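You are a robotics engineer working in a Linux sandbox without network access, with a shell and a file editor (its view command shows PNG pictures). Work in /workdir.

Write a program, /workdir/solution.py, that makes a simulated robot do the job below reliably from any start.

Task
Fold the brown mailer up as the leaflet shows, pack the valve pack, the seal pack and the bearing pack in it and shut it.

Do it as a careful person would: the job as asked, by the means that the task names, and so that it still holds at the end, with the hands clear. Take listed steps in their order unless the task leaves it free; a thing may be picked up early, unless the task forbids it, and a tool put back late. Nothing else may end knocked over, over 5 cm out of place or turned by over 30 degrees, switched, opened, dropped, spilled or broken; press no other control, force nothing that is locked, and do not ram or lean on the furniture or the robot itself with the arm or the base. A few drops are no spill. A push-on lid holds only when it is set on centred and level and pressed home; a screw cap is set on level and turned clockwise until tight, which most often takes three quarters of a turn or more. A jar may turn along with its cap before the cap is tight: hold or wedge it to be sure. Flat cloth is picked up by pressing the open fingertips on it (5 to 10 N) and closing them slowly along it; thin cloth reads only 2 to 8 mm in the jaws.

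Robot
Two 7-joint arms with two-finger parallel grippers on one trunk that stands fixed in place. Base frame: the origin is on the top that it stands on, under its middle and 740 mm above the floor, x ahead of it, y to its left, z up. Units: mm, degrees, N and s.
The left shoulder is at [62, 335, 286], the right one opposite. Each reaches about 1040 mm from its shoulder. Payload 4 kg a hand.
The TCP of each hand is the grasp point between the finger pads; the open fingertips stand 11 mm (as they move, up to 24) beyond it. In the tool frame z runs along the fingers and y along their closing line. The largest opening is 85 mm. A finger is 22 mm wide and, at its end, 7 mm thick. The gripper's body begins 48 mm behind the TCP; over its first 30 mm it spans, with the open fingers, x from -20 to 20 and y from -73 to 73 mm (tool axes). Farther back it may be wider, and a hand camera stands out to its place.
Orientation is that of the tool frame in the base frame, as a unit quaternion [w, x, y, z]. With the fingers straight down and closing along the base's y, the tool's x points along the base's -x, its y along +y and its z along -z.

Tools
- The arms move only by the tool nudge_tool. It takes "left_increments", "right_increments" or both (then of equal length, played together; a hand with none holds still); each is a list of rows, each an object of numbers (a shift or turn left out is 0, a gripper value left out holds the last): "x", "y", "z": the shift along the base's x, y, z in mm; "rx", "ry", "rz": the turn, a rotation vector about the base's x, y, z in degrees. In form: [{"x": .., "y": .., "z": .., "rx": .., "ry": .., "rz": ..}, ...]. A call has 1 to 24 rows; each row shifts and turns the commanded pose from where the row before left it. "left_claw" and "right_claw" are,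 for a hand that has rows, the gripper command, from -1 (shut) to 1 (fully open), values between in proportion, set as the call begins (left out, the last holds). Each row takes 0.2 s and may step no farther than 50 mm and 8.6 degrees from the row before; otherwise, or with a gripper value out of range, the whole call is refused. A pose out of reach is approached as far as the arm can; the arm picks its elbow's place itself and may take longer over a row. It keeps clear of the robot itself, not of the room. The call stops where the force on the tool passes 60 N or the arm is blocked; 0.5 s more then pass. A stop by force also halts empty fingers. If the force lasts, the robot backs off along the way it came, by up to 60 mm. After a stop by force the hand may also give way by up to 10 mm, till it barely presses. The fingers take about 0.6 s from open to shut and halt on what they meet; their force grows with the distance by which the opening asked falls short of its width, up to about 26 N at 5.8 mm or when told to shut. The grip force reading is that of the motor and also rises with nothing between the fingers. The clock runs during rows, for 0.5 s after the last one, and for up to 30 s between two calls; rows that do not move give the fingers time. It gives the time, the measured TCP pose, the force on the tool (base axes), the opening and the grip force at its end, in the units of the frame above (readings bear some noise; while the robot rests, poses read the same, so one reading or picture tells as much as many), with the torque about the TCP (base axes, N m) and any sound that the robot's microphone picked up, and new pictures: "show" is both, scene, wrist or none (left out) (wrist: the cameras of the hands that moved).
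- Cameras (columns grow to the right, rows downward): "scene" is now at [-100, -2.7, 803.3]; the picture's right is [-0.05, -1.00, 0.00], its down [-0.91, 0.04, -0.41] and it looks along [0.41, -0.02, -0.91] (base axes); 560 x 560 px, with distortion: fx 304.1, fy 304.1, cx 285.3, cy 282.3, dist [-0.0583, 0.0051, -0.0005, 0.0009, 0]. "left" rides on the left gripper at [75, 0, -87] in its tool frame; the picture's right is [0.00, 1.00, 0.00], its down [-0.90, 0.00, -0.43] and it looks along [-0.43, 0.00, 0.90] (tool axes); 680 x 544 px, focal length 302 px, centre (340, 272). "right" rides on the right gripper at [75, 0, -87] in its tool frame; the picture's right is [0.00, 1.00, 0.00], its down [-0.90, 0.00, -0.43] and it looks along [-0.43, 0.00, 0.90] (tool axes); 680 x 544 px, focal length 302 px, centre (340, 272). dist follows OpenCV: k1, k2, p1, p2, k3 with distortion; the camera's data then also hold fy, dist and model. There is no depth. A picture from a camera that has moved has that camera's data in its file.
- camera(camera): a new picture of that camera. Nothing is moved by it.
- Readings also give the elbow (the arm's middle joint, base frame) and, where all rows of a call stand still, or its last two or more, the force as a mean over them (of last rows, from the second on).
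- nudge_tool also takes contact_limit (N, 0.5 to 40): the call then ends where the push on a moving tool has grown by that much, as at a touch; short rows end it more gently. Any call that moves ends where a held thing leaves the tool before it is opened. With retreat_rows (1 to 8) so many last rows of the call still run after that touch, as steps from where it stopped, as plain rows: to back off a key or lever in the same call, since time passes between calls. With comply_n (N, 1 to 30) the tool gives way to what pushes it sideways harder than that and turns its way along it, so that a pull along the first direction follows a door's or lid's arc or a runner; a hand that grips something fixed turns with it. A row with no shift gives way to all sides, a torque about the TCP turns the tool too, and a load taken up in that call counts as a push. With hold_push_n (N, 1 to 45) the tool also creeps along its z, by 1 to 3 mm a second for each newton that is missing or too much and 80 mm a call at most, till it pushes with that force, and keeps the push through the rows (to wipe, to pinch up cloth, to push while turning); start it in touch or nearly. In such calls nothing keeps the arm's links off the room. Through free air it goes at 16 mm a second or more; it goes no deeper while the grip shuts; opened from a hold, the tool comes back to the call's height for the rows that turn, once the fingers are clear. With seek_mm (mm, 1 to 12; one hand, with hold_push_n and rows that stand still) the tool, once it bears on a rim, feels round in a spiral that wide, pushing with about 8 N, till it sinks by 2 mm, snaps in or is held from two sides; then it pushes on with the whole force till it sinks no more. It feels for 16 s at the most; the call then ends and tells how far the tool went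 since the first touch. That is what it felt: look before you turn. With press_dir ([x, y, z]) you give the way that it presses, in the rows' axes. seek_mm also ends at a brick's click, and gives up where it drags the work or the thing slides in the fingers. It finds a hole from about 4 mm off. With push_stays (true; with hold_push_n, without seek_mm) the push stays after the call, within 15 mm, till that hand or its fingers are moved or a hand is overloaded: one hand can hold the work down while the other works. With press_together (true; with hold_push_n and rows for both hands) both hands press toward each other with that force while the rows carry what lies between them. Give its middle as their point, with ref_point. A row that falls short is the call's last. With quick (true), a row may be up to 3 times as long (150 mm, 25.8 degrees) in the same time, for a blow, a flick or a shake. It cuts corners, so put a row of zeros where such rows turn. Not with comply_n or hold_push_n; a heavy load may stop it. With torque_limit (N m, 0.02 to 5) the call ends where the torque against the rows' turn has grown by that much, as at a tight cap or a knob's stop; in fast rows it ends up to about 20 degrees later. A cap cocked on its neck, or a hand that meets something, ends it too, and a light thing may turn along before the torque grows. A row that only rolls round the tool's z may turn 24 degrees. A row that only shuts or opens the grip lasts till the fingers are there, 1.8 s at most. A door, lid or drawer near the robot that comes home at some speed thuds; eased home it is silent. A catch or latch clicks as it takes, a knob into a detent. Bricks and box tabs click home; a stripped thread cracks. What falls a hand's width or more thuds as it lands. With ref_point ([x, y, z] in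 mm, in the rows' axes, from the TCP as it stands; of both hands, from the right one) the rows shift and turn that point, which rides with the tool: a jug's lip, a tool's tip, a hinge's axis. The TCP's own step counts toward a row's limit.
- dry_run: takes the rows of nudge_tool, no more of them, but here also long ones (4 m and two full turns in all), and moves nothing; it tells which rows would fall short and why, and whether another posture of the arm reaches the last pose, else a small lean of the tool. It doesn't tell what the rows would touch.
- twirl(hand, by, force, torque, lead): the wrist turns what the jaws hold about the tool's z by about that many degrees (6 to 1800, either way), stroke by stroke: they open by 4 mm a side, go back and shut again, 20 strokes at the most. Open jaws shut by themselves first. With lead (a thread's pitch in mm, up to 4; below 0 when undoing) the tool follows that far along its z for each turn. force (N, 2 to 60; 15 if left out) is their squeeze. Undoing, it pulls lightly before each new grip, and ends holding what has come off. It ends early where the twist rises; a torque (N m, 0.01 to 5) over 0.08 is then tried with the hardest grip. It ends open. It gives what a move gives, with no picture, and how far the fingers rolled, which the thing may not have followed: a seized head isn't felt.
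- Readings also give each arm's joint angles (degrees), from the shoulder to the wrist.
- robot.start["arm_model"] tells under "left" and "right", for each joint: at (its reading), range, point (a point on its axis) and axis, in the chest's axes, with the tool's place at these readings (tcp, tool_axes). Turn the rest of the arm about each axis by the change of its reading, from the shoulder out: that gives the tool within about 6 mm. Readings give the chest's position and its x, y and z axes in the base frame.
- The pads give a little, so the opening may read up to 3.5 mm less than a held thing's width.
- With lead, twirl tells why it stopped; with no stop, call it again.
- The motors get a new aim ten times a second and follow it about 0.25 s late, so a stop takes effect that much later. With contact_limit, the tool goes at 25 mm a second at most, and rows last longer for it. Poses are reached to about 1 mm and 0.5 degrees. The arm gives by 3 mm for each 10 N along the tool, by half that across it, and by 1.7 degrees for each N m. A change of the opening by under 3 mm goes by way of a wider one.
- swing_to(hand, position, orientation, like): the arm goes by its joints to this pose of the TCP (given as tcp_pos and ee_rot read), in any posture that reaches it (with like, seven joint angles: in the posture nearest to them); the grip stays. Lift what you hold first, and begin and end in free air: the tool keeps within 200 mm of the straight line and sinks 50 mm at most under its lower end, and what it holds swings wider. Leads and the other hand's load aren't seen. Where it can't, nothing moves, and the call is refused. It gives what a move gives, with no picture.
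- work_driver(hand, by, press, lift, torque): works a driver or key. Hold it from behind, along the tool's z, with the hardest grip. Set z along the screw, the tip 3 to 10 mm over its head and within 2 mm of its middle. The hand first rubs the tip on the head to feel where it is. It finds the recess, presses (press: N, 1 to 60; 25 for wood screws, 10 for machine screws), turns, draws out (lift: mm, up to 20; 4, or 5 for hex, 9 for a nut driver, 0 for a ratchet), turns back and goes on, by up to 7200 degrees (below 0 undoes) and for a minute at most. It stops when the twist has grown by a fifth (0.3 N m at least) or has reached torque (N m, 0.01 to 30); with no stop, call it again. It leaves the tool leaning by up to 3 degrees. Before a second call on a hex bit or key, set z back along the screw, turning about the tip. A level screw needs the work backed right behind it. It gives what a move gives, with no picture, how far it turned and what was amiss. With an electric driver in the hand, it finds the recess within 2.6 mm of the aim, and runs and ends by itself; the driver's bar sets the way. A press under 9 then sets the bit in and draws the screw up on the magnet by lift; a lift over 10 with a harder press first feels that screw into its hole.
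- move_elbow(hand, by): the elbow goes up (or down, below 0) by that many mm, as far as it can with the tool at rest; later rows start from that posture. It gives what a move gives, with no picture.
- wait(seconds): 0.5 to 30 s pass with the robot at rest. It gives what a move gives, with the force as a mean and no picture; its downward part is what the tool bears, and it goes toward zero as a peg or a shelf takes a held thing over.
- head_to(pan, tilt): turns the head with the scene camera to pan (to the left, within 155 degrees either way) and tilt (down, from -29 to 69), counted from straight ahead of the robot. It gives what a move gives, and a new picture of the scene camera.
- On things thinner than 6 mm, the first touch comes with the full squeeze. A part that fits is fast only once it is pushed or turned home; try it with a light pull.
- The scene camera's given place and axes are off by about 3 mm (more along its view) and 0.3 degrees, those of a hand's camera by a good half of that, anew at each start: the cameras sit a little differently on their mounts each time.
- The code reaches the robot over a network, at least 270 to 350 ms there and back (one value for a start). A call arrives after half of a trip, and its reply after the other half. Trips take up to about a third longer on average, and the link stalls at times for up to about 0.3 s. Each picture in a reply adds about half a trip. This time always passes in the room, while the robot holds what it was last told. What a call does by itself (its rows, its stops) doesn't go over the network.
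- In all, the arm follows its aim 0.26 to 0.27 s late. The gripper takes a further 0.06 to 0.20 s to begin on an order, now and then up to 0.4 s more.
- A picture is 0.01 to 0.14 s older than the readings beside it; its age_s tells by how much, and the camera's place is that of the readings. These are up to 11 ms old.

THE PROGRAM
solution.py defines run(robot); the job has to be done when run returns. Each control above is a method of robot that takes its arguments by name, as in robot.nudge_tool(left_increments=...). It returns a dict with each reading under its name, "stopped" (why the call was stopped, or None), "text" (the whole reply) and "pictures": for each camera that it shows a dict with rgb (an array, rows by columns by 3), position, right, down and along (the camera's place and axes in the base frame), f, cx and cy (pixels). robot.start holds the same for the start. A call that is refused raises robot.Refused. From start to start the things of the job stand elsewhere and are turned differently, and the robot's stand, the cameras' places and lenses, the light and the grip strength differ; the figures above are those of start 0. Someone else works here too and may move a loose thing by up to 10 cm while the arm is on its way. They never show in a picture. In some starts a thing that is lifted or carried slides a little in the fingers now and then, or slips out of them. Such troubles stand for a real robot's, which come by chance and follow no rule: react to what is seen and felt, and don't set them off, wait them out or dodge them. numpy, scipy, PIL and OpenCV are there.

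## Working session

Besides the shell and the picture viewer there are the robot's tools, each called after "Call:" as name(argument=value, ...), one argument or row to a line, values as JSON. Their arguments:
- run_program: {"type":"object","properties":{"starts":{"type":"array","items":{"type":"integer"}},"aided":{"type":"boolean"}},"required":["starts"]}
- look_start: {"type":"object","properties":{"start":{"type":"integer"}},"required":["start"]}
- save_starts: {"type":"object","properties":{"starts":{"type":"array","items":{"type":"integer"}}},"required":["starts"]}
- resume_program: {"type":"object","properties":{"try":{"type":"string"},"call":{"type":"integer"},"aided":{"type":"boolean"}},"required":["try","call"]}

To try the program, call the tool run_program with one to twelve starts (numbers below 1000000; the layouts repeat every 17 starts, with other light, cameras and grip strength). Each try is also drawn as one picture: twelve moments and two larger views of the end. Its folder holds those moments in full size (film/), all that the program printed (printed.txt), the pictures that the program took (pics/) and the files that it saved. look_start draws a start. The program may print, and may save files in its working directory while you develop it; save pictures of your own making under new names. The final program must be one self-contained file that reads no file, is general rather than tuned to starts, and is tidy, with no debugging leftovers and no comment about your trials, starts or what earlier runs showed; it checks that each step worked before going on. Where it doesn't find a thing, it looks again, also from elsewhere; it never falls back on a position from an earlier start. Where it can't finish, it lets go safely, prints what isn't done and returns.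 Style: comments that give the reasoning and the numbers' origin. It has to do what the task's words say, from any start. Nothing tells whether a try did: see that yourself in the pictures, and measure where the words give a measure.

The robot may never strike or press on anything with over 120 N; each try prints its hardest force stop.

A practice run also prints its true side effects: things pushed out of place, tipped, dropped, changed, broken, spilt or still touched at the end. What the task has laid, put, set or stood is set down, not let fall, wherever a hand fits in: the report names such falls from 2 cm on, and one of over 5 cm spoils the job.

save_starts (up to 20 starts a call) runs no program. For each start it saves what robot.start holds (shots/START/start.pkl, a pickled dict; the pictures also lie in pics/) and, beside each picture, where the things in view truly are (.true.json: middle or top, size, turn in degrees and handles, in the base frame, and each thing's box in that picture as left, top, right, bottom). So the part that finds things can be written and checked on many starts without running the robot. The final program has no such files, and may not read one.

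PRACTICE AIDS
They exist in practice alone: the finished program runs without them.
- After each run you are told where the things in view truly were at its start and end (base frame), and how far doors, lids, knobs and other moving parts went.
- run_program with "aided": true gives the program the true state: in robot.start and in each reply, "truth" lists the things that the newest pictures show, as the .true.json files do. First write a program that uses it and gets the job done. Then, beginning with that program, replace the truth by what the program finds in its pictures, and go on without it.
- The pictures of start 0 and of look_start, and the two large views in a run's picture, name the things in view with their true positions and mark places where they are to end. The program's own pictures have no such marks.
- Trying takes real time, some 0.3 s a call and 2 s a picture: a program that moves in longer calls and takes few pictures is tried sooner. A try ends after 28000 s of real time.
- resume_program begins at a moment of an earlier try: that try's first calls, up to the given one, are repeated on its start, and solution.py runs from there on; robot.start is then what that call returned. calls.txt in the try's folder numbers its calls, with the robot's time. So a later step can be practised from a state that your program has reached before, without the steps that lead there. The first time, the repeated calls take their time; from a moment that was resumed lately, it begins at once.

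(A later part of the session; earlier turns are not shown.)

```bash
cd /workdir; cat dev/job.py dev/dbg.py dev/e2.py dev/b.sh dev/mock.py dev/t4.py
```

```text
# ----------------------------------------------------------------- the job

HOLD_N = 38


def twist(plan, hold):
    """Cost of pushing past the holding finger: the blank turns under it at about 0.9 N m."""
    if plan.push is None:
        return 0
    bite = (plan.poses[2][0] - plan.poses[0][0]) @ plan.push
    lever = np.cross(plan.poses[0][0] - hold.poses[-1][0], plan.push)[2]
    return (1.8 * bite * lever / 200) ** 2


class Job:
    def __init__(self, robot):
        self.robot, self.rig = robot, Rig(robot)
        self.box, self.hold = None, None

    def cloud(self):
        return self.box.to_base(self.box.points())

    def ranked(self, hand, plans, paths):
        """(score, room, plan, balls) of the plans that this arm can follow, best first."""
        if not plans:
            return []
        rig, arm = self.rig, self.rig.arms[hand]
        places, axes = map(np.array, zip(*map(stack, paths)))
        room, balls = rig.survey(hand, (places, axes), plans[0].opening)
        room = np.minimum(room.min(1), 30)
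        way = np.abs(arm.joints((places[:, 0], axes[:, 0])) - arm.joints(rig.aim[hand])).max(1)
        score = room - [plan.cost for plan in plans] - way / 40
        return [(score[k], room[k], plans[k], balls[k]) for k in np.argsort(-score) if room[k] > 0]

    def pairings(self, plans, holding, box):
        """(score, hand, plan, hold) for the ways in which one arm works while the other holds, best first."""
        found = []
        for hand in HANDS:
            works = self.ranked(hand, plans, [[box.place(p) for p in plan.poses] for plan in plans])
            rests = self.ranked(OTHER[hand], holding, [[box.place(plan.poses[-1])] for plan in holding])
            if not rests:
                continue
            still = np.array([rest[3][0] for rest in rests])
            for score, room, plan, balls in works[:12]:
                balls = balls[::2].reshape(-1, 4)
                apart = cdist(still[..., :3].reshape(-1, 3), balls[:, :3]) - balls[:, 3]
                apart = (apart.min(1).reshape(len(rests), -1) - still[..., 3]).min(1)
                total = [score + rest[0] - 30 + min(g - 25, 0) + 12 * self.holds_so(OTHER[hand], rest[2])
                         - twist(plan, rest[2])
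                         if g > 2 else -np.inf for rest, g in zip(rests, apart)]
                k = int(np.argmax(total))
                if np.isfinite(total[k]):
                    found.append((total[k], hand, plan, rests[k][2]))
        return sorted(found, key=lambda item: -item[0])

    def holds_so(self, hand, hold):
        return hand in self.rig.pressing and max(gap(self.hold.poses[-1], hold.poses[-1])) < 0.5

    def begin(self, plans, holding):
        """Bring one hand to the start of the best plan and press the floor down with the other."""
        rig, box = self.rig, self.box
        for _, hand, plan, hold in self.pairings(plans, holding, box)[:8]:
            first = plan.poses[0] if plan.push is None else shifted(plan.poses[0], 12 * W - 7 * plan.push)
            goals, helper = {hand: box.place(first)}, OTHER[hand]
            if not self.holds_so(helper, hold):
                goals[helper] = box.place(shifted(hold.poses[-1], 12 * W))
            grip = {hand: plan.opening, helper: 0}
            moves = rig.route(goals, self.cloud(), grip)
            if moves is not None:
                break
        else:
            raise Trouble("the arms find no way to work together")
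        self.trace('begin', _, hand, plan, hold)
        rig.follow(moves, grip)
        if helper in goals:
            rig.move(helper, [box.place(shifted(hold.poses[-1], W))])
            rig.press(helper, HOLD_N)
            self.hold = hold
        return hand, plan

    def prise(self, hand, plan):
        """Feel for the edge 1 mm over the table, where no friction is felt; the rest of the plan moves with it."""
        rig, box = self.rig, self.box
        touch, push = box.place(plan.poses[0]), box.axes @ plan.push
        rig.move(hand, [shifted(touch, -6 * push)])
        rig.aim[hand] = rig.pose(hand)
        if not rig.move(hand, [shifted(touch, -5 * push), shifted(touch, 6 * push)], contact_limit=3, step=2):
            raise Trouble("no edge was felt")
        late = (rig.pose(hand)[0] - touch[0]) @ push
        self.trace('edge', late)
        path = [shifted(box.place(pose), late * push) for pose in plan.poses[1:]]
        rig.move(hand, path[:1] + path[:3])
        self.trace('bite', rig.force(hand) @ box.axes)
        return path[2:]

    def lift_front(self):
        box = self.box
        hand, plan = self.begin(front_lifts(box), holds([box.folded({"front": 100})], [(u, v) for v in (35, 52) for u in (30, -30, 70, -70)]))
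        path = self.prise(hand, plan)
        self.rig.move(hand, path[:-1]); self.trace('peek', hand)
        self.rig.move(hand, path[-1:])
        self.box = box.folded({"front": 52})

    def drag(self, goal, overfold):
        """Take the mailer by its front wall to the goal; then bend that wall well past upright if asked."""
        rig, box = self.rig, self.box
        plans = front_grips(box, (80, *range(90, 139, 8)) if overfold else (80,))
        a, b = (np.array([m.x, m.y, m.yaw]) for m in (box, goal))
        way = [Mailer(*(a + t * (b - a))) for t in np.linspace(0, 1, 13)]
        paths = [[box.place(plan.poses[0])] + [m.place(shifted(plan.poses[1], W)) for m in way]
                 + [goal.place(p) for p in plan.poses[1:]] for plan in plans]
        options = sorted(((item[0], hand, item[2], item[3]) for hand in HANDS for item in self.ranked(hand, plans, paths)),
                         key=lambda item: -item[0])
        for _, hand, plan, balls in options[:8]:
            first = box.place(plan.poses[0])
            goals = {hand: shifted(first, -50 * first[1][:, 2]), OTHER[hand]: rig.parked(OTHER[hand])}
            moves = rig.route(goals, self.cloud(), {hand: plan.opening})
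            if moves is not None:
                break
        else:
            raise Trouble("no arm can move the mailer")
        self.trace('drag', _, hand, plan)
        rig.follow(moves, {hand: plan.opening})
        rig.move(hand, [first])
        rig.move(hand, [first], grip=0)
        self.trace('peek', hand)
        path = next(path for p, path in zip(plans, paths) if p is plan)
        rig.move(hand, path[1:15], step=25); self.trace('peek', hand)
        if overfold:
            rig.move(hand, path[15:], rest=8); self.trace('peek', hand)
            rig.move(hand, path[:13:-1])
        self.box = goal.folded({"front": 76})
        self.trace('peek', hand)
        rig.move(hand, [rig.aim[hand]] * 2 + [shifted(rig.aim[hand], -45 * rig.aim[hand][1][:, 2])], grip=40)

    def lift_back(self):
        rig, box = self.rig, self.box
        holding = holds([box.folded({"back": 134, "lid": -48})], [(u, v) for v in (25,) for u in (0, 45, -45, 80, -80)])
        hand, plan = self.begin(lid_lifts(box), holding)
        path = self.prise(hand, plan)
        rig.move(hand, path[:8]); self.trace('peek', hand)
        rig.move(hand, path[8:-1]); self.trace('peek', hand)
        rig.move(hand, path[-1:]); self.trace('peek', hand)
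        self.box = box = box.folded({"lid": 50})
        hand, plan = self.begin(back_pushes(box), holding)
        path = [box.place(p) for p in plan.poses]
        rig.move(hand, path[1:4]); self.trace('peek', hand)
        rig.move(hand, path[4:6]); self.trace('peek', hand)
        rig.move(hand, path[6:10]); self.trace('peek', hand)
        rig.move(hand, path[10:-3], rest=8); self.trace('peek', hand)
        rig.move(hand, path[-3:], step=30); self.trace('peek', hand)
        self.box = box.folded({"back": 76, "lid": 0})

    def side_holds(self, s, states):
        return holds(states, [(-45 * s, -10), (0, -10), (-70 * s, -10), (-45 * s, 20)])

    def fold_ear(self, name, s):
        rig, box = self.rig, self.box
        hand, plan = self.begin(ear_sweeps(box, name, s), self.side_holds(s, [box.folded({(name, s): a}) for a in (120, 150)]))
        path = [box.place(p) for p in plan.poses]
        rig.move(hand, path[1:-3], rest=3); self.trace('peek', hand)
        rig.move(hand, path[-3:])
        self.box = box.folded({(name, s): 80})

    def lift_outer(self, s):
        rig, box = self.rig, self.box
        hand, plan = self.begin(side_lifts(box, s), self.side_holds(s, [box.folded(side_folds(s, 90, 135))]))
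        path = self.prise(hand, plan)
        rig.move(hand, path[:13]); self.trace('peek', hand)
        rig.move(hand, path[13:16]); self.trace('peek', hand)
        rig.move(hand, path[16:19]); self.trace('peek', hand)
        rig.move(hand, path[19:22]); self.trace('peek', hand)
        rig.move(hand, path[22:-2], rest=2); self.trace('peek', hand)
        rig.move(hand, path[-2:])
        self.box = box.folded(side_folds(s, 48, 50))

    def roll(self, s):
        rig, box = self.rig, self.box
        hand, plan = self.begin(rolls(box, s), self.side_holds(s, [box.folded(side_folds(s, 90, 135))]))
        path = [box.place(p) for p in plan.poses]
        rig.move(hand, path[1:7], step=20); self.trace('peek', hand)
        rig.move(hand, path[7:12]); self.trace('peek', hand)
        rig.move(hand, path[12:]); self.trace('peek', hand)
        rig.move(hand, path[-1:], grip=0, rest=3); self.trace('peek', hand)
        rig.move(hand, path[-1:] * 2 + [shifted(path[-1], 65 * W)], grip=40)
        self.box = box.folded(side_folds(s, 90, 180))

# ---- development helpers (not part of the final program)
from PIL import Image
import pickle
np.set_printoptions(precision=1,suppress=True,linewidth=200)
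MOCK=globals().get('MOCK',False)
NAMES={'front wall':'front','back wall':'back','lid':'lid','tuck flap':'tuck'}
for _s,_n in ((1,'right'),(-1,'left')):
    for _a,_b in (('front ear','front ear'),('back ear','back ear'),('outer wall','outer'),('wall top','top'),('inner wall','inner'),('lid wing','wing')): NAMES[f'{_n} {_a}']=(_b,_s)
def short(n): return n if isinstance(n,str) else ''.join(w[0] for w in n[0].split())+'+-'[n[1]<0]
SEEN={}
def true_mailer(reply,old=None,show=True):
    T={t['name'].replace('brown mailer ',''):t for t in reply.get('truth') or []}
    folds={NAMES[n]:t['now'] for n,t in T.items() if n in NAMES}
    m=T.get('brown mailer'); now=dict(folds)
    if m: now|=dict(X=m['centre'][0],Y=m['centre'][1],yaw=m['yaw'],tilt=m['tilt'])
    ch={n:a for n,a in now.items() if abs(a-SEEN.get(n,0))>.9}; SEEN.update(ch)
    if show and not MOCK: print('   T',' '.join(f'{short(n)}={a:.0f}' for n,a in sorted(ch.items(),key=lambda t:short(t[0]))))
    if MOCK and old is not None: return old
    if m is None: return old.folded(folds)
    return Mailer(*m['centre'][:2],m['yaw'],(old.folds if old else {})|folds)
def peek(job,camera='scene'):
    return true_mailer(job.robot.camera(camera=camera),job.box)
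def tilt_of(p):
    a=p[1]; c=a[:,0]; return f"lean({np.degrees(np.arctan2(-a[0,2],-a[2,2])):.0f},{np.degrees(np.arcsin(-a[1,2])):.0f},{'+-'[int(c[np.abs(c[:2]).argmax()]<0)]}{'uv'[np.abs(c[:2]).argmax()]})@{(p[0]+a@END).round()}"
def trace(job,what,*a):
    rig,m=job.rig,job.box
    if what in('begin','drag'): print(f"{what} t={rig.reply['time_s']:.0f} {a[0]:.0f}",a[1],tilt_of(a[2].poses[0]),*(['hold',tilt_of(a[3].poses[-1])] if len(a)>3 else []))
    elif MOCK: pass
    elif what=='peek':
        h=a[0]; extra=[l[:90] for l in rig.reply['text'].split('\n') if any(w in l for w in ('sound','hear','click','reach','itself','crack'))]
        print(' ',m.from_base(rig.point(h,(0,0,reach(rig.opening[h])))).round(),'F',rig.force(h)@m.axes,'w',rig.width(h),*extra,end=''); peek(job)
    else: print(' ',what,*[np.round(x,1) if not isinstance(x,str) else x for x in a])
Job.trace=trace
def stuck(job):
    rig,box=job.rig,job.box
    for h in HANDS:
        o=rig.survey(OTHER[h],stack([rig.aim[OTHER[h]]]),0)[1]
        print('WHY',h,tilt_of((box.from_base(rig.aim[h][0]),box.axes.T@rig.aim[h][1])),rig.margins(h,rig.aim[h],rig.opening[h],o,job.cloud()),'can leave',rig.free_path(h,rig.aim[h],rig.parked(h),o,job.cloud(),rig.opening[h]) is not None)
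_begin=Job.begin
def begin_why(job,plans,holding,*a,**k):
    try: return _begin(job,plans,holding,*a,**k)
    except Trouble as e:
        box=job.box; f=job.pairings(plans,holding,box)
        print('WHY',e,'plans',len(plans),'holds',len(holding),'ranked',{h:(len(job.ranked(h,plans,[[box.place(p) for p in q.poses] for q in plans])),len(job.ranked(h,holding,[[box.place(q.poses[-1])] for q in holding]))) for h in HANDS},'pairs',len(f))
        stuck(job)
        for x in f[:3]: print('WHY',round(x[0]),x[1],tilt_of(x[2].poses[0]),tilt_of(x[3].poses[-1]))
        raise
Job.begin=begin_why
_drag=Job.drag
def drag_why(job,*a,**k):
    try: return _drag(job,*a,**k)
    except Trouble: stuck(job); raise
Job.drag=drag_why
def run(robot):
    j=Job(robot); j.box=true_mailer(robot.start,Mailer(387,0,90,{'front':76}))
    def see(): j.box=peek(j)
    if MOCK: j.box=Mailer(265,-62,105,{'front':49}); j.rig.opening={'left':0,'right':0}; j.drag(j.box.moved(388,0,90),True)
    j.rig.opening={'left':40,'right':0}
    j.lift_back(); see()
    if j.box.folds['back']<40: return
    j.drag(j.box.moved(335,0,90),False); see()
    for s in (1,-1):
        for n in ('front ear','back ear'): j.fold_ear(n,s); see()
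cd /workdir; cat dev/core.py dev/rig.py dev/plans.py dev/job.py dev/dbg.py "$@" > solution.py
# offline stand-in for the robot: kinematics only
import pickle, json, numpy as np
from scipy.spatial.transform import Rotation
class Mock:
    class Refused(Exception): pass
    def __init__(s,n,ns):
        s.ns=ns; s.start=pickle.load(open(f'/workdir/shots/{n}/start.pkl','rb')); s.t=0; s.calls=0; s.pics=0
        T={}
        for c in ('scene','left','right'):
            for t in json.load(open(f'/workdir/shots/{n}/pics/000_{c}.true.json'))['things']: T[t['name']]=t
        s.start['truth']=list(T.values())
        s.arms={h:ns['Arm'](s.start,h) for h in ('left','right')}
        s.P={}; s.w={'left':85,'right':85}
        for h in s.arms:
            w,x,y,z=s.start[h+'_ee_rot']; s.P[h]=(np.array(s.start[h+'_tcp_pos']),Rotation.from_quat([x,y,z,w]).as_matrix())
    def reply(s,stopped=None):
        r=dict(s.start); r['stopped']=stopped; r['text']=''; r['time_s']=s.t; s.calls+=1
        for h,(p,R) in s.P.items():
            x,y,z,w=Rotation.from_matrix(R).as_quat(); r[h+'_tcp_pos']=list(p); r[h+'_ee_rot']=[w,x,y,z]; r[h+'_gripper_width']=s.w[h]
            j=s.arms[h].joints(s.P[h])
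            r[h+'_joint angles']=list(j)
        return r
    def nudge_tool(s,**k):
        n=0; worst={}
        for h in s.P:
            if h+'_claw' in k: s.w[h]=(k[h+'_claw']+1)*42.5
            n=max(n,len(k.get(h+'_increments',[])))
        assert 1<=n<=24
        stop=None
        if 'contact_limit' in k and getattr(s,'touch',True): n=max(1,int(n*.7)); stop='touch'
        for i in range(n):
            B={}
            for h in s.P:
                if h+'_increments' in k:
                    r=k[h+'_increments'][i]; d=np.array([r.get(a,0) for a in ('x','y','z','rx','ry','rz')])
                    assert np.linalg.norm(d[:3])<=50 and np.linalg.norm(d[3:])<=8.6
                    s.P[h]=(s.P[h][0]+d[:3],Rotation.from_rotvec(d[3:],degrees=True).as_matrix()@s.P[h][1])
                j=s.arms[h].joints(s.P[h])
                sl=s.arms[h].slack(j)
                if sl<2: worst[h]=min(worst.get(h,(99,)),(round(sl),str(j.round())))
                B[h]=s.arms[h].balls(s.P[h],j,s.w[h])
                g=(s.ns['post_gap'](B[h][6:,:3])-B[h][6:,3]).min()
                if g<3: worst[h+' post']=min(worst.get(h+' post',(99,)),(round(g),))
            if len(B)==2:
                g=s.ns['ball_gap'](*B.values())
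                if g<3: worst['arms']=min(worst.get('arms',(99,)),(round(g),))
        s.t+=n*.2+.9
        if worst: print('!! MOCK call',s.calls,worst)
        return s.reply(stop)
    def swing_to(s,hand,position,orientation,like=None):
        w,x,y,z=orientation; s.P[hand]=(np.array(position),Rotation.from_quat([x,y,z,w]).as_matrix()); s.t+=5; return s.reply()
    def wait(s,seconds): s.t+=seconds; return s.reply()
    def head_to(s,pan,tilt): s.t+=1.5; s.pics+=1; return s.reply()
    def camera(s,camera): s.t+=.4; s.pics+=1; return s.reply()
if __name__=='__main__':
    import sys,time
    for n in sys.argv[1:]:
        ns={'MOCK':True}; exec(compile(open('/workdir/solution.py').read(),'solution.py','exec'),ns)
        m=Mock(int(n),ns); t=time.time(); ns['run'](m); print('start',n,'sim',round(m.t),'calls',m.calls,'pics',m.pics,'cpu',round(time.time()-t,1))
import time,pickle,sys
MOCK=True
for f in ('core','rig','plans','job','dbg'): exec(open(f'dev/{f}.py').read())
class R: start=pickle.load(open('shots/12/start.pkl','rb'))
j=Job(R); rig=j.rig
def explain(P,b,n=8,hands=HANDS):
  for h in hands:
    rows=[]
    for p in P:
        path=stack([b.place(q) for q in p.poses]); room,balls=rig.survey(h,path,p.opening); arm=rig.arms[h]
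        q=arm.joints(path); sl=arm.slack(q); pg=(post_gap(balls[:,6:,:3])-balls[:,6:,3]).min(1)
        rows.append((room.min(),f'{h} {tilt_of(p.poses[0])} {tilt_of(p.poses[-1])} slack {sl.min():.0f}@{sl.argmin()} post {pg.min():.0f}@{pg.argmin()} room {room.min():.0f}@{room.argmin()}'))
    for r in sorted(rows,reverse=True)[:n]: print(r[1])
exec(sys.argv[1])
```

View /workdir/start0/pics/000_scene.png

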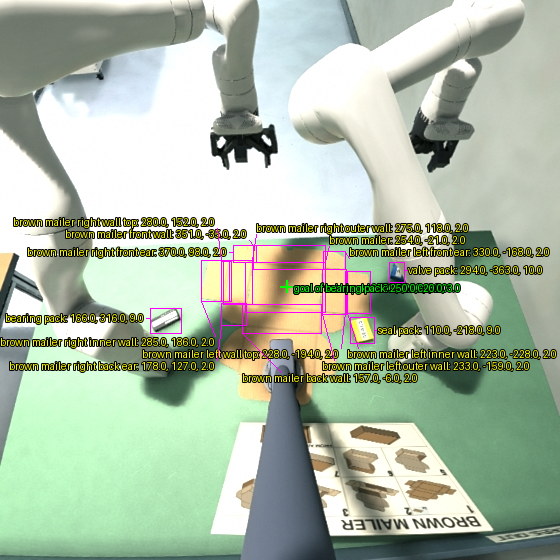

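```bash
cd /workdir; sh dev/b.sh dev/e2.py; python3 dev/mock.py 12 2>&1 | grep -v '^ '
```

```text
drag t=0 26 left lean(-0,-41,-u)@[ 35. -86.  24.]
begin t=23 -13 left lean(-0,-0,-u)@[-113.  257.    1.] hold lean(-0,-36,-v)@[-45.  25.   9.]
!! MOCK call 15 {'arms': (-5,)}
begin t=40 19 right lean(-0,-0,-v)@[-50. 283.  62.] hold lean(-0,-36,-v)@[45. 25.  9.]
drag t=63 27 right lean(-0,-14,-u)@[-35. -74.  31.]
begin t=78 28 left lean(15,-0,+u)@[ 158. -101.   28.] hold lean(-0,-0,-u)@[-45. -10.   3.]
begin t=90 36 left lean(32,-21,+v)@[156. 114.  25.] hold lean(-0,-0,-u)@[-45. -10.   3.]
begin t=101 27 right lean(-15,-0,-u)@[-158. -101.   28.] hold lean(-0,-0,+u)@[ 45. -10.   3.]
begin t=113 36 right lean(-32,-21,+v)@[-156.  114.   25.] hold lean(-0,-0,+u)@[ 45. -10.   3.]
start 12 sim 124 calls 54 pics 6 cpu 21.5
```

Call:
resume_program(
  try="019_start12",
  call=23,
  aided=true,
)

```text
start 12: the program ran to its end; ended at 110 s after 27 calls; force stops 0; side effects: spares mailer is still touched; picture: runs/024_start12/film.png
truly, at the start (base frame, mm): brown mailer middle [265.0, -62.0, 2.0], turned 105.0 degrees; valve pack middle [279.0, -392.0, 10.0], turned 102.0 degrees; brown mailer inside top [262.0, -63.0, 3.0], turned 105.0 degrees; seal pack middle [171.0, -310.0, 9.0], turned 112.0 degrees; bearing pack middle [71.0, 183.0, 9.0], turned 96.0 degrees; brown mailer left inner wall middle [320.0, -264.0, 2.0], turned to 0.0 degrees (shut 90.0, open 0.0); brown mailer front wall middle [360.0, -36.0, 2.0], turned to 0.0 degrees (shut 90.0, open 0.0); brown mailer left front ear middle [394.0, -167.0, 2.0], turned to -0.0 degrees (shut 90.0, open 0.0); brown mailer left wall top middle [311.0, -231.0, 2.0], turned to 0.0 degrees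 (shut 90.0, open 0.0); brown mailer left outer wall middle [302.0, -197.0, 2.0], turned to 0.0 degrees (shut 90.0, open 0.0); brown mailer right front ear middle [324.0, 93.0, 2.0], turned to -0.0 degrees (shut 90.0, open 0.0); brown mailer left back ear middle [207.0, -217.0, 2.0], turned to 0.0 degrees (shut 90.0, open 0.0)
truly, at the end (base frame, mm): brown mailer middle [389.0, 0.0, 2.0], turned 90.0 degrees; valve pack middle [279.0, -392.0, 10.0], turned 102.0 degrees; brown mailer inside top [385.0, 0.0, 3.0], turned 90.0 degrees; seal pack middle [171.0, -310.0, 9.0], turned 112.0 degrees; bearing pack middle [71.0, 183.0, 9.0], turned 96.0 degrees; brown mailer front wall middle [463.0, -1.0, 32.0], turned to 76.0 degrees (shut 90.0, open 0.0); brown mailer right outer wall middle [390.0, 140.0, 2.0], turned to 0.0 degrees (shut 90.0, open 0.0); brown mailer back wall middle [291.0, 0.0, 2.0], turned to 0.0 degrees (shut 90.0, open 0.0); brown mailer right front ear middle [464.0, 134.0, 31.0], turned to -1.0 degrees (shut 90.0, open 0.0); brown mailer right back ear middle [293.0, 135.0, 2.0], turned to 0.0 degrees (shut 90.0, open 0.0); brown mailer right wall top middle [390.0, 175.0, 2.0], turned to 0.0 degrees (shut 90.0, open 0.0); brown mailer lid middle [195.0, 1.0, 2.0], turned to -0.0 degrees (shut 90.0, open 0.0); brown mailer left lid wing middle [193.0, -120.0, 2.0], turned to 0.0 degrees (shut 90.0, open 0.0); brown mailer tuck flap middle [102.0, 1.0, 2.0], turned to 0.0 degrees (shut 90.0, open 0.0); brown mailer right inner wall middle [390.0, 209.0, 2.0], turned to -0.0 degrees (shut 90.0, open 0.0); brown mailer left outer wall middle [388.0, -140.0, 2.0], turned to 0.2 degrees (shut 90.0, open 0.0)
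truly, parts that move: brown mailer left inner wall turns from 90 (shut) to 0 (open) degrees: 0 at the start, 0 to 0 on the way, -0 at the end; brown mailer front wall turns from 90 (shut) to 0 (open) degrees: 0 at the start, 0 to 76.1 on the way, 76 at the end; brown mailer left front ear turns from 90 (shut) to 0 (open) degrees: -0 at the start, -1 to -0 on the way, -1 at the end; brown mailer left wall top turns from 90 (shut) to 0 (open) degrees: 0 at the start, 0 to 0 on the way, -0 at the end; brown mailer left outer wall turns from 90 (shut) to 0 (open) degrees: 0 at the start, 0 to 0.3 on the way, 0.2 at the end; brown mailer right front ear turns from 90 (shut) to 0 (open) degrees: -0 at the start, -1 to -0 on the way, -1 at the end; brown mailer left back ear turns from 90 (shut) to 0 (open) degrees: 0 at the start, 0 to 0.5 on the way, 0.5 at the end; brown mailer back wall turns from 90 (shut) to 0 (open) degrees: -0.4 at the start, -0.4 to 0 on the way, 0 at the end
   T X=388 Y=1 fe+=-1 fe-=-1 front=76 yaw=90
begin t=50 -12 left lean(-0,-0,-u)@[-113.  257.    1.] hold lean(-0,-36,-v)@[-45.  25.   9.]
  edge 3.0
  bite [ 0.4  5.2 10.2]
  [-112.  217.   81.] F [ 0.4 -0.3  0.6] w 0.0   T 
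  [-113.  116.  116.] F [ 0.1 -0.5 -0.2] w 0.0   T 
  [-113.  138.  130.] F [-0.4  0.2  0.2] w 0.0   T 
begin t=72 18 right lean(-0,-0,-v)@[-50. 283.  62.] hold lean(-0,-36,-v)@[45. 25.  9.]
  [-49. 140. 118.] F [-1.3  0.5 -0.9] w 0.2   T X=389 Y=0
  [-48. 139.  25.] F [-0.8 -0.  -0.4] w 0.2   T 
  [-49. 112.  40.] F [-0.6  0.6  0.3] w 0.2   T 
  [-48.  37.  40.] F [-0.7  0.3  0.2] w 0.2   T 
  [-50. 202. 109.] F [-0.4 -0.4  0.2] w 0.2   T 
   T
```

```bash
cd /workdir; ls runs/024_start12 runs/024_start12/pics runs/024_start12/film; cat runs/024_start12/calls.txt | tail -30
```

```text
runs/024_start12:
calls.txt
film
film.png
pics
printed.txt
solution.py

runs/024_start12/film:
00_50s.png
01_50s.png
02_62s.png
03_67s.png
04_71s.png
05_88s.png
06_95s.png
07_99s.png
08_102s.png
09_106s.png
10_109s.png
11_110s.png

runs/024_start12/pics:
034_scene.json
034_scene.png
044_scene.json
044_scene.png
046_scene.json
046_scene.png
048_scene.json
048_scene.png
056_scene.json
056_scene.png
058_scene.json
058_scene.png
060_scene.json
060_scene.png
062_scene.json
062_scene.png
064_scene.json
064_scene.png
065_scene.json
065_scene.png
21 48.4 s camera
22 50.6 s nudge_tool
23 50.5 s camera
24 55.6 s nudge_tool
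25 56.7 s nudge_tool
26 58.6 s nudge_tool
27 59.7 s nudge_tool
28 62.0 s nudge_tool
29 63.7 s nudge_tool
30 66.3 s nudge_tool
31 66.7 s camera
32 70.2 s nudge_tool
33 70.5 s camera
34 71.8 s nudge_tool
35 72.2 s camera
36 88.3 s nudge_tool
37 91.9 s nudge_tool
38 93.0 s nudge_tool
39 94.9 s nudge_tool
40 97.0 s nudge_tool
41 97.4 s camera
42 99.1 s nudge_tool
43 99.5 s camera
44 101.4 s nudge_tool
45 101.7 s camera
46 105.4 s nudge_tool
47 105.8 s camera
48 108.4 s nudge_tool
49 108.9 s camera
50 109.4 s camera
```

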